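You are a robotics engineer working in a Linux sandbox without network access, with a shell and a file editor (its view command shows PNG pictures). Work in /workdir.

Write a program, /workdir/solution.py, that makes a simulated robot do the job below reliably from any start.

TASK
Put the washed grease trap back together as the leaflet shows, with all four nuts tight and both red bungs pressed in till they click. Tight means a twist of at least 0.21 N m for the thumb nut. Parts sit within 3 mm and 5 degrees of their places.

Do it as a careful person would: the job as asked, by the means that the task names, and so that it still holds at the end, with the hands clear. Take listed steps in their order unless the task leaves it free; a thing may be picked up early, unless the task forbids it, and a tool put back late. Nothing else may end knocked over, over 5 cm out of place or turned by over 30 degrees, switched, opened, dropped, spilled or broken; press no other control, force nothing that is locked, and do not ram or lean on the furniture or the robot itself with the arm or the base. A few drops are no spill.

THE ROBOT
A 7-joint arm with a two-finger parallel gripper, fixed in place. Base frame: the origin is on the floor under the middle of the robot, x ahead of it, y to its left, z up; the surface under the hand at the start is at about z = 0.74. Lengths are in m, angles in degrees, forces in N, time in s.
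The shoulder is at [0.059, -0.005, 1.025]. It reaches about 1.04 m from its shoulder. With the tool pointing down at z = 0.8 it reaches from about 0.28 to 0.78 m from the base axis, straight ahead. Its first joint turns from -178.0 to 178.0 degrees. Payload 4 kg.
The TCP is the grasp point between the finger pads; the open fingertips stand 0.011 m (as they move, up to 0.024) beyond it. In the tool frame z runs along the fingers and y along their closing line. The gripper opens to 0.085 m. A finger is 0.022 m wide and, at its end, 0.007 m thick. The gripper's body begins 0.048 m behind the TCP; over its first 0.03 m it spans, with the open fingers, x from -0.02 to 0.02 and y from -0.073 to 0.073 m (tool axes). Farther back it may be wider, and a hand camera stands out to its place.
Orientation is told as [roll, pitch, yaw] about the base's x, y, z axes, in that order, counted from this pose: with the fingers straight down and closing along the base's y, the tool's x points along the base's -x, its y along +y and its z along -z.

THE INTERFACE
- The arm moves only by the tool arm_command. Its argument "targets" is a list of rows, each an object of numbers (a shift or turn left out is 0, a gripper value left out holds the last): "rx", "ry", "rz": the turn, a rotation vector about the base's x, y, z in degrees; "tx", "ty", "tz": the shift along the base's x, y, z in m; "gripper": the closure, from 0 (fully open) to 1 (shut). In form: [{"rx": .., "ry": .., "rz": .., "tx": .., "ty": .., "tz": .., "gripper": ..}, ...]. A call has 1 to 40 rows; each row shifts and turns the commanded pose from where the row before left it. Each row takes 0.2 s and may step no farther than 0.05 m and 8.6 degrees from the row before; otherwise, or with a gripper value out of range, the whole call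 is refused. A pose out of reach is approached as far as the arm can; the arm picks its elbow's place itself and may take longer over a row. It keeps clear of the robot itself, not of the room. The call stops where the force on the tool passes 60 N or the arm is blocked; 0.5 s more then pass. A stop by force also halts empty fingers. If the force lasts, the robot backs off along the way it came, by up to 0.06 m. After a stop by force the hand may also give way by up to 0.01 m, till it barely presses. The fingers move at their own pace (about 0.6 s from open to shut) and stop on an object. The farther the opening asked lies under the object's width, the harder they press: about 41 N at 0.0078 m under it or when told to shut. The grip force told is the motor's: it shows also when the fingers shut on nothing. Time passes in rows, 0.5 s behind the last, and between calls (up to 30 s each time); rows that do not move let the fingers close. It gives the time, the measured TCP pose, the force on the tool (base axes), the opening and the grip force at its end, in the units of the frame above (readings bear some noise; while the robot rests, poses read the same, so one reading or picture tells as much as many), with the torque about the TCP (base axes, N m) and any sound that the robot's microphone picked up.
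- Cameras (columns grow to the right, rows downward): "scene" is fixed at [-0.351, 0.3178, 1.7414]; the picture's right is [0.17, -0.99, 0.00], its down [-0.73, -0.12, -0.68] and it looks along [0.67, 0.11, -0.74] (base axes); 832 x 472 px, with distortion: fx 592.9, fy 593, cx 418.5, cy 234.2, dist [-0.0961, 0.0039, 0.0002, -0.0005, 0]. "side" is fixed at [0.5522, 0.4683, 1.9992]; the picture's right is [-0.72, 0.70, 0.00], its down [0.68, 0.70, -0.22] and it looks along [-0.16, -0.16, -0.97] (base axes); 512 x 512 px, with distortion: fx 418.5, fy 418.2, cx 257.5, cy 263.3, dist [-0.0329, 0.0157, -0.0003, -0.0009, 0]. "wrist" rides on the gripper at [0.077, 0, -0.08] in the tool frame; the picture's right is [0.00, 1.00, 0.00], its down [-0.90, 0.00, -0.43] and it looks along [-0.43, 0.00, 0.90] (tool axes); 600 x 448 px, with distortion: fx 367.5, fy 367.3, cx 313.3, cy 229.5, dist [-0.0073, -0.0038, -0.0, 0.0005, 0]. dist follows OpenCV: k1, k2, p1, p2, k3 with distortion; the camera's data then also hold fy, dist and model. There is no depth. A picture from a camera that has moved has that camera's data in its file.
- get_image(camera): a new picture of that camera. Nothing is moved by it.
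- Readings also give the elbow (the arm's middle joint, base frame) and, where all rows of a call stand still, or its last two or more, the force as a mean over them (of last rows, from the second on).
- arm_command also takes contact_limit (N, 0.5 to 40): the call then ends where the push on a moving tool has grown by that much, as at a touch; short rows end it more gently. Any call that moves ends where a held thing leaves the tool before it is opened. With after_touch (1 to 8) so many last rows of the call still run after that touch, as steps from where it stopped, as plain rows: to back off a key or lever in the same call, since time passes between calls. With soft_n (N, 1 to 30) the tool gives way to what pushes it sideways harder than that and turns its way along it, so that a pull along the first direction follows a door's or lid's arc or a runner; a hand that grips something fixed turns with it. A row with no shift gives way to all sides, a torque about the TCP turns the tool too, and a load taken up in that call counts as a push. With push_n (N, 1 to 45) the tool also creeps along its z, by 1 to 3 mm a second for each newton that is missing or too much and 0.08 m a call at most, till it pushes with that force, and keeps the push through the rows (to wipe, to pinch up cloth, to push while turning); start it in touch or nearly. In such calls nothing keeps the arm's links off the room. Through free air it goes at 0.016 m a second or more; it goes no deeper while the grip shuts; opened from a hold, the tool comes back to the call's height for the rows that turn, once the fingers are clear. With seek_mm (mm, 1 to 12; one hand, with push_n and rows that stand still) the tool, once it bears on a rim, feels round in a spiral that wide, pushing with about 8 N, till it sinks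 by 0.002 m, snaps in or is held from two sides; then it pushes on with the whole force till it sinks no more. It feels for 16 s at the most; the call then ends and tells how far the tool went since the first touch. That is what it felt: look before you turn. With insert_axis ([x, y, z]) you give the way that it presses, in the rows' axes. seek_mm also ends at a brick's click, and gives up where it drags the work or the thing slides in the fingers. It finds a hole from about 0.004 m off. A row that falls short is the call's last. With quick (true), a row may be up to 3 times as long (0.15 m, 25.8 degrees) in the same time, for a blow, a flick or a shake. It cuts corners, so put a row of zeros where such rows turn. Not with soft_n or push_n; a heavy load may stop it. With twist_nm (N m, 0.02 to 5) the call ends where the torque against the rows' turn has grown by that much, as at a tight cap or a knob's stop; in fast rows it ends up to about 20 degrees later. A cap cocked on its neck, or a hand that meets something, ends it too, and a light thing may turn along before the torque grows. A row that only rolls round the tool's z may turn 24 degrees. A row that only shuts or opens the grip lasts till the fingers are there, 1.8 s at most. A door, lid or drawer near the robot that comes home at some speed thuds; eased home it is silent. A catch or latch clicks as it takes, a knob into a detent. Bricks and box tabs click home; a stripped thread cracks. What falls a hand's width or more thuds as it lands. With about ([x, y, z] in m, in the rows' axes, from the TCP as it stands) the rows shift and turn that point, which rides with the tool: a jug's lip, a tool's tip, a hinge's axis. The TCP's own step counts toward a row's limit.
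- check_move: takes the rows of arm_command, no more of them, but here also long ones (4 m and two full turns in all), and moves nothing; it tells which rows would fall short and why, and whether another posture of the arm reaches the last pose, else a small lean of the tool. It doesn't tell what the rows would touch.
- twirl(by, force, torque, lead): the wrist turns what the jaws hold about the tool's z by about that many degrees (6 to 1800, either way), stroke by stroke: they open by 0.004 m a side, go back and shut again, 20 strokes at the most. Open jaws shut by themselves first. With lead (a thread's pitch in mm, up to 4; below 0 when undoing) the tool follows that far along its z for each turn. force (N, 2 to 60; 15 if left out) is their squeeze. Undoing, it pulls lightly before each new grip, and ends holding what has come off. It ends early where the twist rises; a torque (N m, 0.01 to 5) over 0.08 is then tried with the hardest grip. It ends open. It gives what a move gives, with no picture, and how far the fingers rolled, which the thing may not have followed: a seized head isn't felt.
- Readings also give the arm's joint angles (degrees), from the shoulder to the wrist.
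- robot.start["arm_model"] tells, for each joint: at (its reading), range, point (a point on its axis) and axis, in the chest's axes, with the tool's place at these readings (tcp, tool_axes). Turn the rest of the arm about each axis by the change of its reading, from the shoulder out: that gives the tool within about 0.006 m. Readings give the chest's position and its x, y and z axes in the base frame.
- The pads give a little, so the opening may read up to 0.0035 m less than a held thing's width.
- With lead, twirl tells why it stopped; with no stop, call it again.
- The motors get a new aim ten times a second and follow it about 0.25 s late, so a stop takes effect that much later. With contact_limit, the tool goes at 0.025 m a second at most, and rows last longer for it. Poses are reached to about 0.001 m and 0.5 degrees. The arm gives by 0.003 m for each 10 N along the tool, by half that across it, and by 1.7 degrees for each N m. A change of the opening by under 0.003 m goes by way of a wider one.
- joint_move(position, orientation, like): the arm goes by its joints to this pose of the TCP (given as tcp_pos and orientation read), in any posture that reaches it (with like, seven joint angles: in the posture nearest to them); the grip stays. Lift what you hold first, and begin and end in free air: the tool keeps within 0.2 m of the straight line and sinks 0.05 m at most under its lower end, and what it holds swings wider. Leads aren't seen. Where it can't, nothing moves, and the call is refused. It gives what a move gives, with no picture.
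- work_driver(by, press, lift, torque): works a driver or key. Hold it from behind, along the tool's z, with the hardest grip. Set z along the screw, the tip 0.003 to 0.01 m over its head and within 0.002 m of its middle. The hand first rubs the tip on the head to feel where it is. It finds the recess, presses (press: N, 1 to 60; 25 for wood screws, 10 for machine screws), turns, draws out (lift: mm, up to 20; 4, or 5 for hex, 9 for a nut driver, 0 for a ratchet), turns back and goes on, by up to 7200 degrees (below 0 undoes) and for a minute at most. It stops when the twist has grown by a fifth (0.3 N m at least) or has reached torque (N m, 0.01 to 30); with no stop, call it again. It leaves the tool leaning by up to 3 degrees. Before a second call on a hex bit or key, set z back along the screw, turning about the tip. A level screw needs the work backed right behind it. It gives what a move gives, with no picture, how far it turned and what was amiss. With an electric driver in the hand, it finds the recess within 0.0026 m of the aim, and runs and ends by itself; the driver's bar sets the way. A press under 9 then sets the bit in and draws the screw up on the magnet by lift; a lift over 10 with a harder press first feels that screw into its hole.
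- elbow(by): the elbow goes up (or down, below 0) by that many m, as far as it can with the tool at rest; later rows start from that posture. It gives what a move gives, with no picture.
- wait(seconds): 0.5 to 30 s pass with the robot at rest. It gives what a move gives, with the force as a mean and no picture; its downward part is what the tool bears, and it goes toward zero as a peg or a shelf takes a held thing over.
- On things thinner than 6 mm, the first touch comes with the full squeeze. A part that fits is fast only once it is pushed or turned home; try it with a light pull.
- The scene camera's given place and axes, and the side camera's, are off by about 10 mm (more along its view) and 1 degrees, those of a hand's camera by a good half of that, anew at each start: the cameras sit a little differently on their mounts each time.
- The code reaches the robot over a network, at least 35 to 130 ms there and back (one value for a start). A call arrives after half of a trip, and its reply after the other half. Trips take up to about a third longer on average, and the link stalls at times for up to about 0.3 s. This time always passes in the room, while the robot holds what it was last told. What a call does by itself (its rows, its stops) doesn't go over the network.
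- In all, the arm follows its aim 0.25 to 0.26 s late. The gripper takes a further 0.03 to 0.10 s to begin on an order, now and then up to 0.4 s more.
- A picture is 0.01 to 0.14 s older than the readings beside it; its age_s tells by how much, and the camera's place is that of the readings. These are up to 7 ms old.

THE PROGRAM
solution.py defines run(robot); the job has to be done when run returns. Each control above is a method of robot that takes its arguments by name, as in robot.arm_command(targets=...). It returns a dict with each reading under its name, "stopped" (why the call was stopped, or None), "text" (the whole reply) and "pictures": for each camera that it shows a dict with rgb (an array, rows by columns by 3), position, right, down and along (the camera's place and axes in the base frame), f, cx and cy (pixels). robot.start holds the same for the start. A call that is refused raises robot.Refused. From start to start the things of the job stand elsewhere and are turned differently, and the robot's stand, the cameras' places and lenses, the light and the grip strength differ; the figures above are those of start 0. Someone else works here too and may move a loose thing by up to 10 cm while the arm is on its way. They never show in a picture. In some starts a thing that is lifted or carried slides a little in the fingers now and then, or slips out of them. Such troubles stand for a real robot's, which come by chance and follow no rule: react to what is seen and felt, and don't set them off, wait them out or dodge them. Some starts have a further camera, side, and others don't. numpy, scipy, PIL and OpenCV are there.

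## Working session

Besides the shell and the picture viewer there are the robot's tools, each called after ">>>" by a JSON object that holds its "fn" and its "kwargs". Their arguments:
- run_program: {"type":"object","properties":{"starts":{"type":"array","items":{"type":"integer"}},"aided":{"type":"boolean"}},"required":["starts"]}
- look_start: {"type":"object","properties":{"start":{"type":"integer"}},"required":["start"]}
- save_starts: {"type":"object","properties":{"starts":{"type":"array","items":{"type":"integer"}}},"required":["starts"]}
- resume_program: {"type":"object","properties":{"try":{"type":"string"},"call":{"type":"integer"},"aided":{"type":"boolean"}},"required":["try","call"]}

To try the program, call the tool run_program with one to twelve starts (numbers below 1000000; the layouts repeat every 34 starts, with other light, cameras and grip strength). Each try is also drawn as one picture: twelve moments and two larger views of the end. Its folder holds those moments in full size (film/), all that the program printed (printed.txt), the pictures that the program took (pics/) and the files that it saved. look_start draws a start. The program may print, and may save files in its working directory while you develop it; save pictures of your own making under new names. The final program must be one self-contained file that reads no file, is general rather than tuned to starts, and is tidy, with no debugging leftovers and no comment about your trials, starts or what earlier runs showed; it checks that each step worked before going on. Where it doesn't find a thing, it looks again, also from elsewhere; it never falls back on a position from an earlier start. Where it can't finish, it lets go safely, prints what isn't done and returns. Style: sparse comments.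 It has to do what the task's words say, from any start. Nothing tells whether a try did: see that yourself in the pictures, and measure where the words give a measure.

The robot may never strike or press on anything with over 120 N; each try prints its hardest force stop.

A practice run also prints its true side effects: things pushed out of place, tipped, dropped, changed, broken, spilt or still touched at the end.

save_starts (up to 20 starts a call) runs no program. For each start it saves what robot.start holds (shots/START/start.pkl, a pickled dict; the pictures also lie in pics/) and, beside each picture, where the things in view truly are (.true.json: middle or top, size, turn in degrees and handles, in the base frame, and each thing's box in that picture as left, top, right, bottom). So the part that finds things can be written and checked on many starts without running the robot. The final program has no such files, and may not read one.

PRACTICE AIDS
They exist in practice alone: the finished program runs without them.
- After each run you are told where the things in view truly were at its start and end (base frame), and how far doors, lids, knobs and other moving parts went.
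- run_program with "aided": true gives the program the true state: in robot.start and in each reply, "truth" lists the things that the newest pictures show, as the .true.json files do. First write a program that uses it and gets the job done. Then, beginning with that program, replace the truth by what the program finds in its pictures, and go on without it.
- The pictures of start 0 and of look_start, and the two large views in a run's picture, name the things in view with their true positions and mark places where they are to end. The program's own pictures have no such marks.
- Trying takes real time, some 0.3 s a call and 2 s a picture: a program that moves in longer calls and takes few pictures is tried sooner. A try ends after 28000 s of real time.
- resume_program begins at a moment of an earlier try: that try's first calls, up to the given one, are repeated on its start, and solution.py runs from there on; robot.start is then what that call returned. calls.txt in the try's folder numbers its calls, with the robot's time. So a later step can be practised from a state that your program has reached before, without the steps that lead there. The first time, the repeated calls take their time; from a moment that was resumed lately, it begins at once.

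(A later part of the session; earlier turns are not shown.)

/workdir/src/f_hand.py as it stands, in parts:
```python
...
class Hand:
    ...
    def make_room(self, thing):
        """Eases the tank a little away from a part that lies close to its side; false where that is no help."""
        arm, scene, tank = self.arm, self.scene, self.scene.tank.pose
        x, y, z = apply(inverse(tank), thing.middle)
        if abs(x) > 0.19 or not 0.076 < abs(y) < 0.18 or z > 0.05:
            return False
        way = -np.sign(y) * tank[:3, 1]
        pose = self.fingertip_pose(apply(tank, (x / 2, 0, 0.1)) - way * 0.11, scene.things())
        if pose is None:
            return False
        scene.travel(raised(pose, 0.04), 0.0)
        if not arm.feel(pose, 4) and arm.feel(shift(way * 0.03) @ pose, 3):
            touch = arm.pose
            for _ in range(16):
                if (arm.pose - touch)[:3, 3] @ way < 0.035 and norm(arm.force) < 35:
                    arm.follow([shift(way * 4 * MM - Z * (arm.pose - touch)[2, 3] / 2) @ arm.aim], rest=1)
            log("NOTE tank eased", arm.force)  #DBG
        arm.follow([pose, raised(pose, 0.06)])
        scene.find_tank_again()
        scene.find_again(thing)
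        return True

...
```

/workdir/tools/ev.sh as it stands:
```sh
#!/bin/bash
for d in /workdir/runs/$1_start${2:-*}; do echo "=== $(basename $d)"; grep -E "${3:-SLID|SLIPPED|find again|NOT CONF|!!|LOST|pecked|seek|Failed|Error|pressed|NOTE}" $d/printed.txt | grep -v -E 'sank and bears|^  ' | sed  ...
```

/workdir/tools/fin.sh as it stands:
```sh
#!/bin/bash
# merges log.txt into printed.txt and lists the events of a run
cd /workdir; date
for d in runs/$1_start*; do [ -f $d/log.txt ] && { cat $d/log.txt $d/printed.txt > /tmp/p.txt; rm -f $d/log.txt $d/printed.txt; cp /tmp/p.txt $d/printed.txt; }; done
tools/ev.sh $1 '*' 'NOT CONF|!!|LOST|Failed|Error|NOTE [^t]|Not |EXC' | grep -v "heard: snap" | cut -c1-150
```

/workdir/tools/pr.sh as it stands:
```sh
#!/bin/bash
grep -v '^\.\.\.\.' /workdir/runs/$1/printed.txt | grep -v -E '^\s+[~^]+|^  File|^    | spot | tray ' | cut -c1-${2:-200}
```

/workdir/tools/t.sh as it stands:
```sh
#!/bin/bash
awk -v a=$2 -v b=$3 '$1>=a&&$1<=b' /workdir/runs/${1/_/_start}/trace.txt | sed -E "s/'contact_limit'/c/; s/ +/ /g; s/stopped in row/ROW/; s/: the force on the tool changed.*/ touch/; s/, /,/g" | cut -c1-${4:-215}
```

>>> {"fn": "run_program", "kwargs": {"starts": [5,33], "aided": true}}

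```text
start 5: the program ran to its end; ended at 179 s after 77 calls; force stops 0; side effects: none; picture: runs/033_start5/film.png
truly, at the start (base frame, m): grease trap tank middle [0.504, 0.47, 0.808], turned -44.0 degrees; strainer basket middle [0.66, 0.15, 0.794], turned -128.0 degrees; slotted black baffle middle [0.721, 0.251, 0.795], turned 45.0 degrees; blue weir baffle middle [0.687, 0.218, 0.795], turned 45.0 degrees; orange outlet baffle middle [0.755, 0.285, 0.795], turned 45.0 degrees; enzyme cartridge middle [0.842, 0.197, 0.788], turned -148.0 degrees; white standpipe middle [0.891, 0.117, 0.773], turned -86.0 degrees; grey trap bell middle [0.721, -0.02, 0.773], turned -41.0 degrees; grease trap lid middle [0.154, 0.713, 0.776], turned -31.0 degrees; nylon collar middle [0.282, 0.395, 0.748], turned 160.0 degrees; nylon collar middle [0.497, 0.289, 0.748], turned -7.0 degrees; nylon collar middle [0.25, 0.432, 0.748], turned 139.0 degrees; nylon collar middle [0.383, 0.209, 0.744], turned 172.0 degrees; thumb nut middle [0.302, 0.455, 0.751], turned -157.0 degrees; thumb nut middle [0.444, 0.35, 0.751], turned -50.0 degrees; thumb nut middle [0.643, 0.508, 0.747], turned 24.0 degrees
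truly, at the end (base frame, m): grease trap tank middle [0.481, 0.447, 0.808], turned -51.0 degrees; strainer basket middle [0.66, 0.15, 0.794], turned -128.0 degrees; slotted black baffle middle [0.721, 0.251, 0.795], turned 45.0 degrees; blue weir baffle middle [0.687, 0.218, 0.795], turned 45.0 degrees; orange outlet baffle middle [0.755, 0.285, 0.795], turned 45.0 degrees; enzyme cartridge middle [0.842, 0.197, 0.788], turned -148.0 degrees; white standpipe middle [0.891, 0.117, 0.773], turned -86.0 degrees; grey trap bell middle [0.721, -0.02, 0.773], turned -41.0 degrees; grease trap lid middle [0.154, 0.713, 0.776], turned -31.0 degrees; nylon collar middle [0.276, 0.395, 0.748], turned 157.0 degrees; nylon collar middle [0.487, 0.28, 0.748], turned -9.0 degrees; nylon collar middle [0.246, 0.434, 0.748], turned 136.0 degrees; nylon collar middle [0.383, 0.209, 0.744], turned 172.0 degrees; thumb nut middle [0.299, 0.454, 0.751], turned -160.0 degrees; thumb nut middle [0.436, 0.343, 0.751], turned -53.0 degrees; thumb nut middle [0.643, 0.507, 0.747], turned 25.0 degrees
The grease trap is back together.
77 v21 179s END left 18 real 168 cpu 70.9

start 33: the program ran to its end; ended at 245 s after 145 calls; force stops 0; side effects: none; picture: runs/033_start33/film.png
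truly, at the start (base frame, m): grease trap tank middle [0.427, 0.496, 0.808], turned -42.0 degrees; strainer basket middle [0.546, 0.218, 0.794], turned 45.0 degrees; slotted black baffle middle [0.636, 0.313, 0.795], turned 45.0 degrees; blue weir baffle middle [0.603, 0.279, 0.795], turned 45.0 degrees; orange outlet baffle middle [0.67, 0.347, 0.795], turned 45.0 degrees; enzyme cartridge middle [0.605, -0.002, 0.784], turned -13.0 degrees; white standpipe middle [0.695, 0.187, 0.777], turned -4.0 degrees; grey trap bell middle [0.502, 0.154, 0.777], turned -133.0 degrees; grease trap lid middle [0.198, 0.847, 0.777], turned 27.0 degrees; nylon collar middle [0.282, 0.302, 0.749], turned -45.0 degrees; nylon collar middle [0.263, 0.405, 0.748], turned 180.0 degrees; nylon collar middle [0.146, 0.37, 0.744], turned 149.0 degrees; nylon collar middle [0.44, 0.103, 0.744], turned 143.0 degrees; thumb nut middle [0.297, 0.343, 0.751], turned 45.0 degrees; thumb nut middle [0.272, 0.46, 0.751], turned 112.0 degrees; thumb nut middle [0.165, 0.457, 0.751], turned 107.0 degrees
truly, at the end (base frame, m): grease trap tank middle [0.427, 0.496, 0.808], turned -42.0 degrees; strainer basket middle [0.546, 0.218, 0.794], turned 45.0 degrees; slotted black baffle middle [0.636, 0.313, 0.795], turned 45.0 degrees; blue weir baffle middle [0.603, 0.279, 0.795], turned 45.0 degrees; orange outlet baffle middle [0.67, 0.347, 0.795], turned 45.0 degrees; enzyme cartridge middle [0.605, -0.002, 0.784], turned -13.0 degrees; white standpipe middle [0.695, 0.187, 0.777], turned -4.0 degrees; grey trap bell middle [0.502, 0.154, 0.777], turned -133.0 degrees; grease trap lid middle [0.198, 0.847, 0.777], turned 27.0 degrees; nylon collar middle [0.282, 0.302, 0.751], turned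 -30.0 degrees; nylon collar middle [0.235, 0.397, 0.748], turned -164.0 degrees; nylon collar middle [-0.206, 0.013, 0.055], turned -131.0 degrees; nylon collar middle [0.44, 0.103, 0.744], turned 143.0 degrees; thumb nut middle [0.285, 0.347, 0.751], turned 61.0 degrees; thumb nut middle [0.226, 0.449, 0.751], turned 128.0 degrees; thumb nut middle [0.128, 0.424, 0.751], turned 123.0 degrees
The grease trap is back together.
145 v65 244s END left 18 real 377 cpu 26.1
```

```bash
cd /workdir && bash tools/fin.sh 033 >/dev/null; bash tools/pr.sh 033_start5 | tail -14; bash tools/t.sh 033_5 30 46 100; bash tools/pr.sh 033_start33 | tail -42
```

```text
47 v13 126s find again nut
51 v15 132s likeliest nut 2 0.562 [0.643 0.508 0.748] 0.000 <err -0.0 -0.1 0.9 t0>
51 v15 132s examine [0.643 0.508 0.748]
51 v15 132s likeliest nut 2 0.583 [0.643 0.508 0.748] 0.614 <err -0.0 -0.3 1.1 t0>
53 v16 138s likeliest nut 3 0.674 [0.643 0.508 0.748] 0.614 <err -0.0 -0.2 1.1 t0>
53 v16 138s chosen 18.7 tilt -15 [-1.78 0.000 27.5] 45.5 [0.643 0.508 0.748] 0.614
56 v17 151s refine nut [0.002 -0.341 -0.396] 0.614 0.822 <err -0.0 -0.5 0.7 t0>
58 v18 153s refine nut [-0.108 -0.012 0.000] 0.614 0.789 <err -0.1 -0.5 0.7 t0>
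60 v19 155s refine nut [-0.017 -0.014 0.000] 0.614 0.768 <err -0.2 -0.6 0.7 t0>
63 v20 158s grip 28 29.8 39 <err -0.2 0.3 -0.2 t0>
65 v20 160s got it <err -0.2 0.4 0.2 t0>
68 v21 164s in hand [0.118 -0.045 0.011] 0.702 0.79 0.79 <err 0.5 0.2 0.1 t0>
The grease trap is back together.
77 v21 179s END left 18 real 168 cpu 70.9
30 105.4 n3 {c: 3} p[0.5966,0.5082,0.8653] miss[ 7.3 5.4 -0.7] [0.3 0.1 0.1] F[ 0.2 0.3 -0.8] T[0.03
31 106.4 n2 p[0.5965,0.508,0.8655] miss[ 3.7 1.7 -0.5] [ 0.5 -0.2 0.1] F[ 7. 6.4 -1. ] T[0.06,-0.08,
32 107.3 n2 p[0.5958,0.5064,0.8665] miss[5.8 2.9 0.6] [ 0.7 -0.4 0.2] F[9.3 7.7 0.1] T[0.06,-0.09,0.
33 108.3 n2 p[0.5944,0.5014,0.8677] miss[7.2 0.8 2.4] [ 0.7 -0.6 0. ] F[12.3 8. 0.3] T[0.07,-0.11,0.
34 109.2 n2 p[0.5928,0.4991,0.8684] miss[8.4 1.3 4.3] [ 0.9 -0.9 0. ] F[13.7 7.2 2.1] T[0.12,-0.19,0
35 110.2 n2 p[0.5904,0.4958,0.8689] miss[8.8 0.9 6.4] [ 0.9 -0.9 0. ] F[13.4 7.6 4.9] T[0.06,-0.08,0
36 111.2 n2 p[0.589,0.4936,0.8689] miss[10.2 1.6 8.2] [ 1.2 -1.1 0.1] F[14.9 8.6 5.7] T[0.1,-0.14,0.
37 112.1 n2 p[0.586,0.4904,0.8685] miss[10. 1.2 9.6] [ 1.1 -1.3 0. ] F[15.1 10.2 7.6] T[0.02,-0.14,0
38 113.1 n2 p[0.5836,0.4867,0.8684] miss[10.4 0.4 11.1] [ 1.2 -1.2 -0.2] F[14.1 8.5 8.3] T[0.04,-0.0
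39 114.0 n2 p[0.5817,0.4848,0.8684] miss[11.3 1.3 12.6] [ 1. -1.5 -0.4] F[16.3 9.6 8.7] T[0.0,-0.14,
40 115.0 n2 p[0.5816,0.4847,0.8684] miss[14. 4.1 14.2] [ 1.3 -1.9 -0.5] F[19.1 11.6 9.8] T[0.09,-0.2
41 116.0 n2 p[0.5748,0.4833,0.8676] miss[10. 5.5 14.9] [ 1.4 -1.5 -0.1] F[15.9 11.6 12.5] T[0.09,-0.
42 116.9 n2 p[0.5724,0.4792,0.8671] miss[10.4 4.3 15.6] [ 1.3 -1.5 -0.3] F[15.6 10.6 12.8] T[0.08,-0
43 118.7 n6 p[0.6105,0.5206,0.9238] miss[ 0.2 -3.6 -2.2] [-0.1 0.2 -0.2] F[-0.3 -0.4 0.6] T[-0.02,0.
44 122.0 n13 p[0.4397,0.4327,1.0769] miss[-0.1 -2.1 -0.2] [0.2 0.1 0. ] F[-0.06 -0.16 0.05] T[-0.03,
46 125.7 n9 p[0.3292,0.4841,1.0372] miss[-2.6 -0.5 -1.7] [-0.1 0.2 -0.1] F[-0.11 -0.06 0.08] T[-0.01
28 v12 77s refine collar [0.047 0.035 0.000] 0.000 0.751 <err 1.0 -0.4 -0.3 t0>
30 v13 80s refine collar [0.036 -0.067 0.000] 0.000 0.711 <err 1.1 -0.5 -0.3 t0>
31 v13 81s stuck
32 v14 81s [0.285 0.299 0.77] [[65 -37.6 9] 0]
34 v15 82s 0 pull [0.17 -0.19 -1.53] 18.1 [[65 -37.6 11] 1]
37 v17 87s 0      [-0.73 0.33 2.8] 18.1 [[67.1 -38.3 9] 0] [[91 154 11] 0]
40 v19 91s 0      [0.22 0.28 -0.45] 18.1 [[67.1 -38.3 9] 0] [[88.9 155 11] 0]
42 v20 93s more [-0.29 -0.28 -3.82] 18.1 [[65.7 -38.3 16] 1]
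46 v21 97s 0 open [[65.7 -38.3 9] 0]
49 v22 99s 1 pull [-0.39 -0.33 -3.06] 18.2 [[65.7 -38.3 14] 0]
52 v24 104s 1      [-0.17 0.12 -0.19] 17.3 [[66.4 -36.2 10] 0] [[47.9 158 11] 0]
55 v26 108s 1      [-0.18 -0.42 -0.050] 17.6 [[65.7 -36.9 10] 0] [[45 158 11] 0]
57 v27 110s more [-0.66 -0.17 -1.93] 17.3 [[66.4 -36.2 17] 4]
61 v28 114s 1 open [[65.7 -36.9 10] 0]
64 v29 116s 2 pull [0.090 -0.45 -4.16] 17 [[65.7 -36.9 13] 1]
67 v31 121s 2      [-0.12 0.46 -3.93] 17.6 [[65.7 -36.9 13] 3] [[47.2 157 12] 1]
70 v33 125s 2      [0.25 -0.25 -3.48] 17.6 [[65.7 -36.9 12] 3] [[47.9 158 13] 1]
73 v34 128s 2 open [[65.7 -36.9 10] 3]
76 v35 130s 3 pull [0.010 -0.57 -4.09] 17.5 [[64.2 -36.9 13] 3]
77 v35 138s !! heard: thud  [0.21 0.12 -3.89] 17.5
79 v37 138s 3      [0.21 0.12 -3.89] 17.5 [[64.2 -36.9 14] 4] [[46.5 158 13] 1]
82 v39 146s 3      [0.22 0.33 -3.69] 17.5 [[65 -36.2 14] 4] [[47.2 158 14] 1]
86 v40 149s 3 open [[65 -36.2 10] 3]
89 v41 152s 4 pull [-0.23 0.2 -3.69] 18 [[65.7 -36.9 14] 4]
92 v43 159s 4      [0.1 0.39 -3.35] 18 [[65.7 -36.9 13] 4] [[47.2 158 13] 1]
95 v45 167s 4      [0.21 -0.61 -3.16] 17.2 [[66.4 -36.2 13] 3] [[45.7 158 14] 1]
102 v46 174s 4 open [[65 -36.2 10] 3]
105 v47 177s 5 pull [0.12 -0.65 -4.03] 17.2 [[64.2 -36.9 13] 3]
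108 v49 184s 5      [-0.010 -0.25 -2.79] 17.2 [[65 -36.2 14] 3] [[43.6 159 14] 2]
111 v51 192s 5      [0.57 -0.25 -3.6] 17.2 [[64.2 -36.9 14] 3] [[45.7 158 14] 2]
115 v52 196s 5 open [[64.2 -36.9 10] 3]
118 v53 198s 6 pull [-0.41 -0.14 -3.72] 17.2 [[65.7 -36.9 14] 3]
121 v55 206s 6      [0.13 -0.27 -3] 17.2 [[67.1 -36.9 14] 4] [[47.2 158 14] 2]
124 v57 214s 6      [0.37 -0.3 -2.71] 17.2 [[67.1 -36.9 14] 4] [[48.6 158 14] 1]
127 v58 216s 6 open [[67.1 -36.9 11] 3]
130 v59 218s 7 pull [-0.15 -0.34 -4.06] 17 [[65.7 -36.9 14] 4]
133 v61 226s 7      [0.17 0.25 -3.09] 17 [[65.7 -36.9 15] 4] [[42.2 158 15] 2]
136 v63 234s 7      [-0.25 0.48 -2.92] 17 [[65 -37.6 14] 4] [[42.2 158 14] 2]
140 v64 237s 7 open [[65 -37.6 11] 4]
144 v65 242s [[65 -37.6 11] 4]
The grease trap is back together.
145 v65 244s END left 18 real 377 cpu 26.1
```

```bash
cd /workdir && export OMP_NUM_THREADS=1 OPENBLAS_NUM_THREADS=1 && sed -i 's/< 0.035 and norm(arm.force) < 35/< 0.035 and norm(arm.force) < 45/' src/f_hand.py
python3 tools/build.py debug && python3 tools/lint.py | tail -1; cp -r src v/src_034
```

```text
lines 2306 long [1086, 1097, 1320, 1487, 2004, 2014, 2040, 2044, 2187]
```

>>> {"fn": "run_program", "kwargs": {"starts": [52,53,54,55,56,57,58,59,60,61,62,73], "aided": true}}

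```text
start 52: the program ran to its end; ended at 1907 s after 932 calls; force stops 0; side effects: none; picture: runs/034_start52/film.png
truly, at the start (base frame, m): grease trap tank middle [0.503, 0.479, 0.808], turned 50.0 degrees; strainer basket middle [0.565, 0.147, 0.794], turned 117.0 degrees; slotted black baffle middle [0.705, 0.253, 0.795], turned 36.0 degrees; blue weir baffle middle [0.667, 0.225, 0.795], turned 36.0 degrees; orange outlet baffle middle [0.744, 0.281, 0.795], turned 36.0 degrees; enzyme cartridge middle [0.834, 0.18, 0.788], turned 154.0 degrees; white standpipe middle [0.694, -0.044, 0.773], turned -45.0 degrees; grey trap bell middle [0.697, 0.09, 0.777], turned -166.0 degrees; grease trap lid middle [0.258, 0.735, 0.777], turned 33.0 degrees; nylon collar middle [0.38, 0.577, 0.744], turned -154.0 degrees; nylon collar middle [0.355, 0.54, 0.744], turned 2.0 degrees; nylon collar middle [0.337, 0.166, 0.744], turned 125.0 degrees; nylon collar middle [0.383, 0.209, 0.748], turned -81.0 degrees; thumb nut middle [0.285, 0.517, 0.747], turned 176.0 degrees; thumb nut middle [0.337, 0.235, 0.751], turned -13.0 degrees; thumb nut middle [0.546, 0.337, 0.747], turned 141.0 degrees
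truly, at the end (base frame, m): grease trap tank middle [0.503, 0.478, 0.808], turned 50.0 degrees; strainer basket middle [0.446, 0.41, 0.797], turned 50.0 degrees; slotted black baffle middle [0.474, 0.442, 0.798], turned 50.0 degrees; blue weir baffle middle [0.506, 0.481, 0.798], turned 50.0 degrees; orange outlet baffle middle [0.536, 0.517, 0.798], turned 50.0 degrees; enzyme cartridge middle [0.489, 0.463, 0.791], turned 149.0 degrees; white standpipe middle [0.56, 0.547, 0.78], turned 99.0 degrees; grey trap bell middle [0.561, 0.547, 0.812], turned -141.0 degrees; grease trap lid middle [0.503, 0.48, 0.878], turned 50.0 degrees; nylon collar middle [0.453, 0.334, 0.864], turned 177.0 degrees; nylon collar middle [0.636, 0.553, 0.864], turned 18.0 degrees; nylon collar middle [0.553, 0.623, 0.864], turned -21.0 degrees; nylon collar middle [0.369, 0.404, 0.864], turned -75.0 degrees; thumb nut middle [0.453, 0.333, 0.876], turned 39.0 degrees; thumb nut middle [0.637, 0.553, 0.876], turned -94.0 degrees; thumb nut middle [0.553, 0.623, 0.876], turned -42.0 degrees
The grease trap is back together.
932 v142 1907s END left 0 real 3.19e+03 cpu 107

start 53: the program ran to its end; ended at 1454 s after 776 calls; force stops 0; side effects: none; picture: runs/034_start53/film.png
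truly, at the start (base frame, m): grease trap tank middle [0.466, 0.483, 0.808], turned -51.0 degrees; strainer basket middle [0.523, 0.164, 0.794], turned -46.0 degrees; slotted black baffle middle [0.647, 0.243, 0.795], turned 48.0 degrees; blue weir baffle middle [0.615, 0.208, 0.795], turned 48.0 degrees; orange outlet baffle middle [0.68, 0.279, 0.795], turned 48.0 degrees; enzyme cartridge middle [0.798, 0.297, 0.784], turned -4.0 degrees; white standpipe middle [0.676, 0.412, 0.773], turned -35.0 degrees; grey trap bell middle [0.567, 0.017, 0.777], turned -152.0 degrees; grease trap lid middle [0.09, 0.705, 0.777], turned -64.0 degrees; nylon collar middle [0.197, 0.473, 0.748], turned -18.0 degrees; nylon collar middle [0.239, 0.293, 0.744], turned 125.0 degrees; nylon collar middle [0.288, 0.218, 0.744], turned 136.0 degrees; nylon collar middle [0.386, 0.298, 0.748], turned 107.0 degrees; thumb nut middle [0.252, 0.418, 0.751], turned -86.0 degrees; thumb nut middle [0.352, 0.341, 0.751], turned -39.0 degrees; thumb nut middle [0.264, 0.352, 0.751], turned 49.0 degrees
truly, at the end (base frame, m): grease trap tank middle [0.466, 0.483, 0.808], turned -51.0 degrees; strainer basket middle [0.409, 0.553, 0.797], turned -51.0 degrees; slotted black baffle middle [0.437, 0.518, 0.798], turned 129.0 degrees; blue weir baffle middle [0.467, 0.479, 0.798], turned 129.0 degrees; orange outlet baffle middle [0.498, 0.444, 0.798], turned 129.0 degrees; enzyme cartridge middle [0.452, 0.5, 0.791], turned -1.0 degrees; white standpipe middle [0.522, 0.413, 0.78], turned -122.0 degrees; grey trap bell middle [0.522, 0.413, 0.812], turned 152.0 degrees; grease trap lid middle [0.466, 0.483, 0.878], turned -51.0 degrees; nylon collar middle [0.512, 0.337, 0.864], turned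 -84.0 degrees; nylon collar middle [0.598, 0.405, 0.864], turned 128.0 degrees; nylon collar middle [0.42, 0.629, 0.864], turned -80.0 degrees; nylon collar middle [0.334, 0.56, 0.864], turned 101.0 degrees; thumb nut middle [0.334, 0.56, 0.876], turned 171.0 degrees; thumb nut middle [0.512, 0.337, 0.876], turned -165.0 degrees; thumb nut middle [0.598, 0.405, 0.876], turned -78.0 degrees
The grease trap is back together.
776 v146 1454s END left 0 real 2.35e+03 cpu 88

start 54: the program ran to its end; ended at 2017 s after 769 calls; force stops 0; side effects: none; picture: runs/034_start54/film.png
truly, at the start (base frame, m): grease trap tank middle [0.506, 0.3, 0.808], turned -45.0 degrees; strainer basket middle [0.596, -0.008, 0.794], turned 115.0 degrees; slotted black baffle middle [0.721, 0.109, 0.795], turned 45.0 degrees; blue weir baffle middle [0.687, 0.076, 0.795], turned 45.0 degrees; orange outlet baffle middle [0.755, 0.144, 0.795], turned 45.0 degrees; enzyme cartridge middle [0.877, -0.04, 0.784], turned 118.0 degrees; white standpipe middle [0.706, 0.265, 0.773], turned 39.0 degrees; grey trap bell middle [0.687, -0.087, 0.777], turned -47.0 degrees; grease trap lid middle [0.272, 0.687, 0.777], turned -36.0 degrees; nylon collar middle [0.337, 0.193, 0.748], turned 127.0 degrees; nylon collar middle [0.248, 0.329, 0.744], turned 0.0 degrees; nylon collar middle [0.424, 0.18, 0.748], turned -117.0 degrees; nylon collar middle [0.367, 0.09, 0.744], turned 120.0 degrees; thumb nut middle [0.359, 0.266, 0.751], turned 39.0 degrees; thumb nut middle [0.406, 0.136, 0.751], turned -101.0 degrees; thumb nut middle [0.41, 0.032, 0.747], turned 90.0 degrees
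truly, at the end (base frame, m): grease trap tank middle [0.506, 0.3, 0.808], turned -45.0 degrees; strainer basket middle [0.442, 0.364, 0.797], turned 135.0 degrees; slotted black baffle middle [0.473, 0.333, 0.798], turned 135.0 degrees; blue weir baffle middle [0.509, 0.298, 0.798], turned 135.0 degrees; orange outlet baffle middle [0.542, 0.266, 0.798], turned 135.0 degrees; enzyme cartridge middle [0.491, 0.316, 0.791], turned 88.0 degrees; white standpipe middle [0.57, 0.237, 0.78], turned -51.0 degrees; grey trap bell middle [0.569, 0.237, 0.812], turned -77.0 degrees; grease trap lid middle [0.506, 0.302, 0.878], turned -45.0 degrees; nylon collar middle [0.444, 0.441, 0.864], turned 152.0 degrees; nylon collar middle [0.366, 0.362, 0.864], turned -50.0 degrees; nylon collar middle [0.569, 0.161, 0.864], turned -33.0 degrees; nylon collar middle [0.646, 0.238, 0.864], turned 119.0 degrees; thumb nut middle [0.568, 0.16, 0.876], turned 173.0 degrees; thumb nut middle [0.366, 0.363, 0.876], turned -146.0 degrees; thumb nut middle [0.646, 0.238, 0.876], turned -31.0 degrees
The grease trap is back together.
769 v153 2016s END left 0 real 3.64e+03 cpu 690

start 55: the program ran to its end; ended at 1527 s after 709 calls; force stops 0; side effects: none; picture: runs/034_start55/film.png
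truly, at the start (base frame, m): grease trap tank middle [0.505, 0.449, 0.808], turned -21.0 degrees; strainer basket middle [0.595, 0.121, 0.794], turned 45.0 degrees; slotted black baffle middle [0.685, 0.216, 0.795], turned 45.0 degrees; blue weir baffle middle [0.652, 0.182, 0.795], turned 45.0 degrees; orange outlet baffle middle [0.719, 0.25, 0.795], turned 45.0 degrees; enzyme cartridge middle [0.82, 0.038, 0.784], turned -21.0 degrees; white standpipe middle [0.743, 0.108, 0.777], turned 172.0 degrees; grey trap bell middle [0.547, 0.047, 0.777], turned 51.0 degrees; grease trap lid middle [0.187, 0.714, 0.777], turned -37.0 degrees; nylon collar middle [0.31, 0.281, 0.748], turned -178.0 degrees; nylon collar middle [0.199, 0.305, 0.744], turned 150.0 degrees; nylon collar middle [0.394, 0.31, 0.748], turned -37.0 degrees; nylon collar middle [0.347, 0.32, 0.748], turned 175.0 degrees; thumb nut middle [0.306, 0.219, 0.747], turned 67.0 degrees; thumb nut middle [0.25, 0.263, 0.747], turned 167.0 degrees; thumb nut middle [0.413, 0.258, 0.751], turned -45.0 degrees
truly, at the end (base frame, m): grease trap tank middle [0.505, 0.449, 0.808], turned -21.0 degrees; strainer basket middle [0.422, 0.481, 0.797], turned 159.0 degrees; slotted black baffle middle [0.463, 0.464, 0.798], turned 159.0 degrees; blue weir baffle middle [0.51, 0.448, 0.798], turned 159.0 degrees; orange outlet baffle middle [0.553, 0.431, 0.798], turned 159.0 degrees; enzyme cartridge middle [0.485, 0.456, 0.791], turned 3.0 degrees; white standpipe middle [0.589, 0.416, 0.78], turned -163.0 degrees; grey trap bell middle [0.589, 0.417, 0.812], turned 35.0 degrees; grease trap lid middle [0.507, 0.449, 0.878], turned 159.0 degrees; nylon collar middle [0.353, 0.449, 0.864], turned -174.0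 degrees; nylon collar middle [0.619, 0.345, 0.864], turned 144.0 degrees; nylon collar middle [0.659, 0.448, 0.864], turned 174.0 degrees; nylon collar middle [0.392, 0.551, 0.864], turned -170.0 degrees; thumb nut middle [0.619, 0.346, 0.876], turned -48.0 degrees; thumb nut middle [0.392, 0.551, 0.876], turned 73.0 degrees; thumb nut middle [0.352, 0.449, 0.876], turned -137.0 degrees
The grease trap is back together.
709 v130 1527s END left 0 real 2.55e+03 cpu 104

start 56: the program ran to its end; ended at 1741 s after 870 calls; force stops 0; side effects: none; picture: runs/034_start56/film.png
truly, at the start (base frame, m): grease trap tank middle [0.479, 0.536, 0.808], turned -123.0 degrees; strainer basket middle [0.528, 0.154, 0.794], turned -74.0 degrees; slotted black baffle middle [0.65, 0.251, 0.795], turned 45.0 degrees; blue weir baffle middle [0.617, 0.218, 0.795], turned 45.0 degrees; orange outlet baffle middle [0.684, 0.285, 0.795], turned 45.0 degrees; enzyme cartridge middle [0.734, 0.045, 0.784], turned 152.0 degrees; white standpipe middle [0.621, 0.056, 0.777], turned -34.0 degrees; grey trap bell middle [0.621, -0.058, 0.773], turned 80.0 degrees; grease trap lid middle [0.124, 0.703, 0.776], turned 110.0 degrees; nylon collar middle [0.337, 0.32, 0.748], turned 61.0 degrees; nylon collar middle [0.413, 0.246, 0.748], turned 105.0 degrees; nylon collar middle [0.297, 0.284, 0.748], turned 103.0 degrees; nylon collar middle [0.449, 0.307, 0.744], turned 54.0 degrees; thumb nut middle [0.506, 0.297, 0.747], turned 152.0 degrees; thumb nut middle [0.517, 0.355, 0.747], turned 35.0 degrees; thumb nut middle [0.378, 0.293, 0.751], turned -45.0 degrees
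truly, at the end (base frame, m): grease trap tank middle [0.479, 0.536, 0.808], turned -123.0 degrees; strainer basket middle [0.527, 0.614, 0.797], turned -123.0 degrees; slotted black baffle middle [0.504, 0.575, 0.798], turned 57.0 degrees; blue weir baffle middle [0.477, 0.533, 0.798], turned 57.0 degrees; orange outlet baffle middle [0.453, 0.494, 0.798], turned 57.0 degrees; enzyme cartridge middle [0.49, 0.554, 0.791], turned -156.0 degrees; white standpipe middle [0.431, 0.461, 0.78], turned 17.0 degrees; grey trap bell middle [0.431, 0.46, 0.812], turned 143.0 degrees; grease trap lid middle [0.48, 0.536, 0.878], turned 57.0 degrees; nylon collar middle [0.602, 0.627, 0.864], turned -70.0 degrees; nylon collar middle [0.511, 0.687, 0.864], turned -122.0 degrees; nylon collar middle [0.448, 0.386, 0.864], turned 105.0 degrees; nylon collar middle [0.356, 0.446, 0.864], turned 56.0 degrees; thumb nut middle [0.448, 0.386, 0.876], turned 111.0 degrees; thumb nut middle [0.51, 0.686, 0.876], turned -137.0 degrees; thumb nut middle [0.603, 0.627, 0.876], turned -68.0 degrees
The grease trap is back together.
870 v143 1741s END left 0 real 2.83e+03 cpu 98.3

start 57: the program ran to its end; ended at 1544 s after 781 calls; force stops 0; side effects: none; picture: runs/034_start57/film.png
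truly, at the start (base frame, m): grease trap tank middle [0.489, 0.494, 0.808], turned -51.0 degrees; strainer basket middle [0.525, 0.122, 0.794], turned 45.0 degrees; slotted black baffle middle [0.615, 0.216, 0.795], turned 45.0 degrees; blue weir baffle middle [0.581, 0.182, 0.795], turned 45.0 degrees; orange outlet baffle middle [0.649, 0.25, 0.795], turned 45.0 degrees; enzyme cartridge middle [0.615, -0.074, 0.784], turned -156.0 degrees; white standpipe middle [0.752, 0.039, 0.773], turned -147.0 degrees; grey trap bell middle [0.823, 0.106, 0.773], turned 29.0 degrees; grease trap lid middle [0.059, 0.643, 0.777], turned -54.0 degrees; nylon collar middle [0.3, 0.143, 0.744], turned 35.0 degrees; nylon collar middle [0.365, 0.389, 0.744], turned -62.0 degrees; nylon collar middle [0.334, 0.107, 0.744], turned -19.0 degrees; nylon collar middle [0.424, 0.371, 0.744], turned -4.0 degrees; thumb nut middle [0.25, 0.364, 0.751], turned 18.0 degrees; thumb nut middle [0.287, 0.334, 0.751], turned -43.0 degrees; thumb nut middle [0.69, 0.382, 0.747], turned -73.0 degrees
truly, at the end (base frame, m): grease trap tank middle [0.488, 0.494, 0.808], turned -51.0 degrees; strainer basket middle [0.432, 0.564, 0.797], turned 129.0 degrees; slotted black baffle middle [0.46, 0.53, 0.798], turned 129.0 degrees; blue weir baffle middle [0.492, 0.492, 0.798], turned 129.0 degrees; orange outlet baffle middle [0.52, 0.456, 0.798], turned 129.0 degrees; enzyme cartridge middle [0.475, 0.511, 0.791], turned -121.0 degrees; white standpipe middle [0.546, 0.425, 0.78], turned 157.0 degrees; grey trap bell middle [0.546, 0.425, 0.812], turned 13.0 degrees; grease trap lid middle [0.488, 0.494, 0.878], turned -51.0 degrees; nylon collar middle [0.535, 0.349, 0.864], turned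 39.0 degrees; nylon collar middle [0.355, 0.57, 0.864], turned -138.0 degrees; nylon collar middle [0.441, 0.64, 0.864], turned -106.0 degrees; nylon collar middle [0.621, 0.419, 0.864], turned -40.0 degrees; thumb nut middle [0.355, 0.57, 0.876], turned -26.0 degrees; thumb nut middle [0.621, 0.418, 0.876], turned -150.0 degrees; thumb nut middle [0.441, 0.64, 0.876], turned 144.0 degrees
The grease trap is back together.
781 v132 1544s END left 0 real 2.48e+03 cpu 77.1

start 58: the program ran to its end; ended at 2341 s after 1073 calls; force stops 0; side effects: none; picture: runs/034_start58/film.png
truly, at the start (base frame, m): grease trap tank middle [0.463, 0.469, 0.808], turned -144.0 degrees; strainer basket middle [0.633, 0.096, 0.794], turned 46.0 degrees; slotted black baffle middle [0.721, 0.192, 0.795], turned 46.0 degrees; blue weir baffle middle [0.688, 0.158, 0.795], turned 46.0 degrees; orange outlet baffle middle [0.755, 0.226, 0.795], turned 46.0 degrees; enzyme cartridge middle [0.556, 0.054, 0.788], turned -73.0 degrees; white standpipe middle [0.777, -0.007, 0.773], turned 158.0 degrees; grey trap bell middle [0.658, -0.047, 0.777], turned 30.0 degrees; grease trap lid middle [0.134, 0.61, 0.777], turned 37.0 degrees; nylon collar middle [0.151, 0.35, 0.748], turned 14.0 degrees; nylon collar middle [0.257, 0.384, 0.748], turned 62.0 degrees; nylon collar middle [0.48, 0.266, 0.744], turned -163.0 degrees; nylon collar middle [0.268, 0.158, 0.744], turned -101.0 degrees; thumb nut middle [0.419, 0.045, 0.747], turned -178.0 degrees; thumb nut middle [0.194, 0.256, 0.747], turned 24.0 degrees; thumb nut middle [0.231, 0.206, 0.747], turned 33.0 degrees
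truly, at the end (base frame, m): grease trap tank middle [0.463, 0.469, 0.808], turned -145.0 degrees; strainer basket middle [0.536, 0.521, 0.797], turned -145.0 degrees; slotted black baffle middle [0.499, 0.496, 0.798], turned -145.0 degrees; blue weir baffle middle [0.46, 0.465, 0.798], turned 35.0 degrees; orange outlet baffle middle [0.421, 0.441, 0.798], turned 35.0 degrees; enzyme cartridge middle [0.479, 0.481, 0.791], turned -62.0 degrees; white standpipe middle [0.39, 0.417, 0.78], turned 69.0 degrees; grey trap bell middle [0.389, 0.417, 0.812], turned 70.0 degrees; grease trap lid middle [0.463, 0.469, 0.878], turned 36.0 degrees; nylon collar middle [0.315, 0.431, 0.864], turned 51.0 degrees; nylon collar middle [0.378, 0.341, 0.864], turned 62.0 degrees; nylon collar middle [0.547, 0.596, 0.864], turned 170.0 degrees; nylon collar middle [0.611, 0.507, 0.864], turned 20.0 degrees; thumb nut middle [0.378, 0.341, 0.876], turned 123.0 degrees; thumb nut middle [0.314, 0.431, 0.876], turned -56.0 degrees; thumb nut middle [0.611, 0.507, 0.876], turned 132.0 degrees
The grease trap is back together.
1073 v157 2341s END left 0 real 3.57e+03 cpu 136

start 59: the program ran to its end; ended at 1760 s after 995 calls; force stops 0; side effects: none; picture: runs/034_start59/film.png
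truly, at the start (base frame, m): grease trap tank middle [0.488, 0.485, 0.808], turned -40.0 degrees; strainer basket middle [0.595, 0.192, 0.794], turned 45.0 degrees; slotted black baffle middle [0.685, 0.286, 0.795], turned 45.0 degrees; blue weir baffle middle [0.652, 0.253, 0.795], turned 45.0 degrees; orange outlet baffle middle [0.719, 0.32, 0.795], turned 45.0 degrees; enzyme cartridge middle [0.752, 0.171, 0.788], turned 128.0 degrees; white standpipe middle [0.501, 0.187, 0.777], turned -87.0 degrees; grey trap bell middle [0.894, 0.167, 0.773], turned 85.0 degrees; grease trap lid middle [0.146, 0.744, 0.777], turned 70.0 degrees; nylon collar middle [0.436, 0.221, 0.748], turned -9.0 degrees; nylon collar middle [0.364, 0.303, 0.748], turned 179.0 degrees; nylon collar middle [0.303, 0.444, 0.748], turned 3.0 degrees; nylon collar middle [0.427, 0.146, 0.744], turned -154.0 degrees; thumb nut middle [0.329, 0.413, 0.751], turned -45.0 degrees; thumb nut middle [0.355, 0.368, 0.751], turned 53.0 degrees; thumb nut middle [0.441, 0.312, 0.751], turned -18.0 degrees
truly, at the end (base frame, m): grease trap tank middle [0.488, 0.486, 0.808], turned -40.0 degrees; strainer basket middle [0.421, 0.543, 0.797], turned 140.0 degrees; slotted black baffle middle [0.453, 0.516, 0.798], turned 140.0 degrees; blue weir baffle middle [0.49, 0.483, 0.798], turned 140.0 degrees; orange outlet baffle middle [0.526, 0.453, 0.798], turned 140.0 degrees; enzyme cartridge middle [0.471, 0.499, 0.791], turned 134.0 degrees; white standpipe middle [0.557, 0.427, 0.78], turned -162.0 degrees; grey trap bell middle [0.557, 0.428, 0.812], turned 80.0 degrees; grease trap lid middle [0.488, 0.487, 0.878], turned 140.0 degrees; nylon collar middle [0.633, 0.436, 0.864], turned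 -101.0 degrees; nylon collar middle [0.414, 0.62, 0.864], turned 144.0 degrees; nylon collar middle [0.562, 0.352, 0.864], turned 87.0 degrees; nylon collar middle [0.342, 0.536, 0.864], turned -148.0 degrees; thumb nut middle [0.633, 0.436, 0.876], turned -115.0 degrees; thumb nut middle [0.343, 0.535, 0.876], turned -85.0 degrees; thumb nut middle [0.414, 0.62, 0.876], turned 61.0 degrees
The grease trap is back together.
995 v151 1760s END left 0 real 2.82e+03 cpu 105

start 60: the program ran to its end; ended at 2111 s after 1025 calls; force stops 0; side effects: none; picture: runs/034_start60/film.png
truly, at the start (base frame, m): grease trap tank middle [0.767, -0.004, 0.808], turned -134.0 degrees; strainer basket middle [0.557, -0.285, 0.794], turned 0.0 degrees; slotted black baffle middle [0.687, -0.282, 0.795], turned 0.0 degrees; blue weir baffle middle [0.64, -0.282, 0.795], turned 0.0 degrees; orange outlet baffle middle [0.735, -0.282, 0.795], turned 0.0 degrees; enzyme cartridge middle [0.414, -0.36, 0.784], turned -97.0 degrees; white standpipe middle [0.536, -0.466, 0.773], turned 27.0 degrees; grey trap bell middle [0.466, -0.279, 0.777], turned -174.0 degrees; grease trap lid middle [0.639, 0.426, 0.777], turned 143.0 degrees; nylon collar middle [0.408, 0.148, 0.744], turned 143.0 degrees; nylon collar middle [0.535, 0.053, 0.748], turned 172.0 degrees; nylon collar middle [0.411, 0.054, 0.744], turned -172.0 degrees; nylon collar middle [0.486, -0.077, 0.748], turned -137.0 degrees; thumb nut middle [0.467, 0.132, 0.751], turned -66.0 degrees; thumb nut middle [0.488, 0.02, 0.751], turned 168.0 degrees; thumb nut middle [0.411, -0.02, 0.747], turned -98.0 degrees
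truly, at the end (base frame, m): grease trap tank middle [0.767, -0.004, 0.808], turned -134.0 degrees; strainer basket middle [0.828, 0.063, 0.797], turned 46.0 degrees; slotted black baffle middle [0.799, 0.029, 0.798], turned 46.0 degrees; blue weir baffle middle [0.764, -0.007, 0.798], turned 46.0 degrees; orange outlet baffle middle [0.733, -0.04, 0.798], turned 46.0 degrees; enzyme cartridge middle [0.781, 0.012, 0.791], turned -10.0 degrees; white standpipe middle [0.704, -0.068, 0.78], turned 114.0 degrees; grey trap bell middle [0.704, -0.069, 0.812], turned -97.0 degrees; grease trap lid middle [0.768, -0.003, 0.878], turned 46.0 degrees; nylon collar middle [0.905, 0.061, 0.864], turned -11.0 degrees; nylon collar middle [0.629, -0.069, 0.864], turned 168.0 degrees; nylon collar middle [0.708, -0.145, 0.864], turned -167.0 degrees; nylon collar middle [0.826, 0.137, 0.864], turned -72.0 degrees; thumb nut middle [0.708, -0.145, 0.876], turned 157.0 degrees; thumb nut middle [0.826, 0.138, 0.876], turned 115.0 degrees; thumb nut middle [0.628, -0.069, 0.876], turned 147.0 degrees
The grease trap is back together.
1025 v159 2111s END left 0 real 3.25e+03 cpu 121

start 61: the program ran to its end; ended at 1561 s after 747 calls; force stops 0; side effects: none; picture: runs/034_start61/film.png
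truly, at the start (base frame, m): grease trap tank middle [0.4, 0.477, 0.808], turned -45.0 degrees; strainer basket middle [0.525, 0.192, 0.794], turned 45.0 degrees; slotted black baffle middle [0.615, 0.286, 0.795], turned 45.0 degrees; blue weir baffle middle [0.581, 0.253, 0.795], turned 45.0 degrees; orange outlet baffle middle [0.649, 0.32, 0.795], turned 45.0 degrees; enzyme cartridge middle [0.582, 0.063, 0.788], turned 173.0 degrees; white standpipe middle [0.597, 0.466, 0.773], turned 154.0 degrees; grey trap bell middle [0.707, 0.046, 0.773], turned 95.0 degrees; grease trap lid middle [0.196, 0.782, 0.777], turned 63.0 degrees; nylon collar middle [0.292, 0.212, 0.744], turned -29.0 degrees; nylon collar middle [0.274, 0.415, 0.748], turned 111.0 degrees; nylon collar middle [0.26, 0.25, 0.744], turned 76.0 degrees; nylon collar middle [0.22, 0.296, 0.744], turned 162.0 degrees; thumb nut middle [0.294, 0.306, 0.751], turned -97.0 degrees; thumb nut middle [0.3, 0.371, 0.751], turned -45.0 degrees; thumb nut middle [0.081, 0.47, 0.747], turned 23.0 degrees
truly, at the end (base frame, m): grease trap tank middle [0.4, 0.477, 0.808], turned -45.0 degrees; strainer basket middle [0.336, 0.541, 0.797], turned 135.0 degrees; slotted black baffle middle [0.368, 0.51, 0.798], turned 135.0 degrees; blue weir baffle middle [0.403, 0.475, 0.798], turned 135.0 degrees; orange outlet baffle middle [0.435, 0.442, 0.798], turned 135.0 degrees; white standpipe middle [0.462, 0.413, 0.78], turned 93.0 degrees; grey trap bell middle [0.463, 0.414, 0.812], turned 165.0 degrees; grease trap lid middle [0.399, 0.478, 0.878], turned 135.0 degrees; nylon collar middle [0.461, 0.337, 0.864], turned -29.0 degrees; nylon collar middle [0.54, 0.415, 0.864], turned -19.0 degrees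; nylon collar middle [0.337, 0.618, 0.864], turned 75.0 degrees; nylon collar middle [0.26, 0.539, 0.864], turned 162.0 degrees; thumb nut middle [0.54, 0.415, 0.876], turned 129.0 degrees; thumb nut middle [0.462, 0.337, 0.876], turned 138.0 degrees; thumb nut middle [0.26, 0.539, 0.876], turned -105.0 degrees; thumb nut middle [0.338, 0.617, 0.876], turned -78.0 degrees
The grease trap is back together.
747 v143 1560s END left 0 real 2.46e+03 cpu 108

start 62: the program ran to its end; ended at 1551 s after 708 calls; force stops 0; side effects: none; picture: runs/034_start62/film.png
truly, at the start (base frame, m): grease trap tank middle [0.457, 0.402, 0.808], turned -36.0 degrees; strainer basket middle [0.571, 0.133, 0.794], turned 41.0 degrees; slotted black baffle middle [0.656, 0.197, 0.795], turned 46.0 degrees; blue weir baffle middle [0.623, 0.163, 0.795], turned 46.0 degrees; orange outlet baffle middle [0.689, 0.232, 0.795], turned 46.0 degrees; enzyme cartridge middle [0.624, 0.019, 0.788], turned 100.0 degrees; white standpipe middle [0.761, -0.034, 0.773], turned 150.0 degrees; grey trap bell middle [0.514, 0.06, 0.777], turned 119.0 degrees; grease trap lid middle [0.181, 0.655, 0.777], turned -45.0 degrees; nylon collar middle [0.387, 0.138, 0.748], turned 46.0 degrees; nylon collar middle [0.37, 0.235, 0.748], turned -151.0 degrees; nylon collar middle [0.162, 0.299, 0.744], turned -58.0 degrees; nylon collar middle [0.331, 0.127, 0.744], turned -80.0 degrees; thumb nut middle [0.293, 0.307, 0.751], turned -45.0 degrees; thumb nut middle [0.187, 0.26, 0.747], turned -96.0 degrees; thumb nut middle [0.31, 0.218, 0.751], turned 99.0 degrees
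truly, at the end (base frame, m): grease trap tank middle [0.457, 0.402, 0.808], turned -36.0 degrees; strainer basket middle [0.384, 0.452, 0.797], turned 144.0 degrees; slotted black baffle middle [0.419, 0.428, 0.798], turned 144.0 degrees; blue weir baffle middle [0.461, 0.4, 0.798], turned 144.0 degrees; orange outlet baffle middle [0.497, 0.372, 0.798], turned 144.0 degrees; enzyme cartridge middle [0.439, 0.415, 0.791], turned 139.0 degrees; white standpipe middle [0.53, 0.349, 0.78], turned 109.0 degrees; grey trap bell middle [0.53, 0.348, 0.812], turned 79.0 degrees; grease trap lid middle [0.456, 0.402, 0.878], turned -36.0 degrees; nylon collar middle [0.374, 0.53, 0.864], turned 65.0 degrees; nylon collar middle [0.309, 0.441, 0.864], turned -142.0 degrees; nylon collar middle [0.605, 0.363, 0.864], turned -10.0 degrees; nylon collar middle [0.541, 0.274, 0.864], turned -81.0 degrees; thumb nut middle [0.373, 0.531, 0.876], turned 134.0 degrees; thumb nut middle [0.541, 0.274, 0.876], turned 150.0 degrees; thumb nut middle [0.309, 0.441, 0.876], turned 10.0 degrees
The grease trap is back together.
708 v131 1551s END left 0 real 2.44e+03 cpu 74.1

start 73: the program ran to its end; ended at 1851 s after 1041 calls; force stops 0; side effects: none; picture: runs/034_start73/film.png
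truly, at the start (base frame, m): grease trap tank middle [0.504, 0.47, 0.808], turned -44.0 degrees; strainer basket middle [0.66, 0.15, 0.794], turned -128.0 degrees; slotted black baffle middle [0.721, 0.251, 0.795], turned 45.0 degrees; blue weir baffle middle [0.687, 0.218, 0.795], turned 45.0 degrees; orange outlet baffle middle [0.755, 0.285, 0.795], turned 45.0 degrees; enzyme cartridge middle [0.842, 0.197, 0.788], turned -148.0 degrees; white standpipe middle [0.891, 0.117, 0.773], turned -86.0 degrees; grey trap bell middle [0.721, -0.02, 0.773], turned -41.0 degrees; grease trap lid middle [0.154, 0.713, 0.776], turned -31.0 degrees; nylon collar middle [0.282, 0.395, 0.748], turned 160.0 degrees; nylon collar middle [0.497, 0.289, 0.748], turned -7.0 degrees; nylon collar middle [0.249, 0.432, 0.748], turned 139.0 degrees; nylon collar middle [0.383, 0.209, 0.744], turned 172.0 degrees; thumb nut middle [0.301, 0.455, 0.751], turned -157.0 degrees; thumb nut middle [0.444, 0.35, 0.751], turned -50.0 degrees; thumb nut middle [0.643, 0.508, 0.747], turned 24.0 degrees
truly, at the end (base frame, m): grease trap tank middle [0.486, 0.448, 0.808], turned -54.0 degrees; strainer basket middle [0.433, 0.521, 0.797], turned -54.0 degrees; slotted black baffle middle [0.458, 0.485, 0.798], turned 126.0 degrees; blue weir baffle middle [0.488, 0.444, 0.798], turned 126.0 degrees; orange outlet baffle middle [0.516, 0.407, 0.798], turned 126.0 degrees; enzyme cartridge middle [0.473, 0.465, 0.791], turned -157.0 degrees; white standpipe middle [0.539, 0.375, 0.78], turned -164.0 degrees; grey trap bell middle [0.539, 0.375, 0.812], turned -70.0 degrees; grease trap lid middle [0.486, 0.448, 0.878], turned -54.0 degrees; nylon collar middle [0.446, 0.595, 0.864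], turned 157.0 degrees; nylon collar middle [0.526, 0.301, 0.864], turned 96.0 degrees; nylon collar middle [0.615, 0.365, 0.864], turned 136.0 degrees; nylon collar middle [0.358, 0.53, 0.864], turned 162.0 degrees; thumb nut middle [0.615, 0.365, 0.876], turned 31.0 degrees; thumb nut middle [0.446, 0.595, 0.876], turned -177.0 degrees; thumb nut middle [0.527, 0.3, 0.876], turned -116.0 degrees
The grease trap is back together.
1041 v163 1851s END left 0 real 2.96e+03 cpu 244
```

```bash
cd /workdir && bash tools/fin.sh 034
```

```text
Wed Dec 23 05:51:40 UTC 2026
=== 034_start52
4 v-1 14s NOTE unwound [53.7 14.6 9.4 70.5 -2.4 95.1 2.6]
695 v115 1449s NOTE via None chosen 31.6 tilt 0 [-3 0.000 25.4] 45.5 [0.336 0.235 0.752] 0.000
=== 034_start53
=== 034_start54
483 v113 1098s NOTE chosen DRAG 25.8 [-22 0.000 0.000] [0.359 0.266 0.752] 0.000
497 v116 1154s NOTE chosen DRAG 29.6 [-22 0.000 0.000] [0.36 0.266 0.752] 2.24
593 v126 1490s NOTE chosen DRAG 30.6 [-22 0.000 0.000] [0.362 0.265 0.752] 3.22
604 v128 1539s NOTE chosen DRAG 28.9 [-22 0.000 0.000] [0.362 0.265 0.752] 3.33
616 v131 1589s NOTE chosen DRAG 30.6 [-22 0.000 0.000] [0.363 0.264 0.752] 4.91
=== 034_start55
275 v81 462s NOTE chosen DRAG 36.2 [-22 0.000 0.000] [0.394 0.31 0.749] 0.000
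=== 034_start56
=== 034_start57
=== 034_start58
274 v79 459s NOTE chosen DRAG 26.1 [22 0.000 0.000] [0.152 0.35 0.749] 0.000
313 v89 536s NOTE chosen DRAG 26.7 [-22 0.000 0.000] [0.257 0.384 0.749] 0.000
327 v92 571s NOTE chosen DRAG 39.1 [-22 0.000 0.000] [0.24 0.384 0.749] 4.4
501 v109 975s NOT CONFIRMED
=== 034_start59
=== 034_start60
65 v21 144s !!  stopped in row 3: the held thing left the tool [-0.4 -0.7 0.4] 15.7
65 v21 144s NOTE fault it slipped out of the fingers <far>
77 v26 164s NOT CONFIRMED
83 v29 172s NOTE via 90.0 chosen 99.7 tilt -8 [-20.5 0.000 13.1] 42.2 [0.745 0.009 0.772] 106
108 v38 230s NOTE via 0.0 chosen 28.9 tilt 33 [18.8 0.000 78.7] 42.2 [0.639 0.144 0.751] 88.6
=== 034_start61
=== 034_start62
=== 034_start73
4 v-1 14s NOTE unwound [51.2 14.7 8 70.4 -1.8 95.2 2]
275 v81 464s NOTE chosen DRAG 33.7 [20.3 -8.42 0.000] [0.249 0.431 0.749] 0.000
965 v145 1732s NOTE gone bung [0.401 0.29 0.744] 0.204
```

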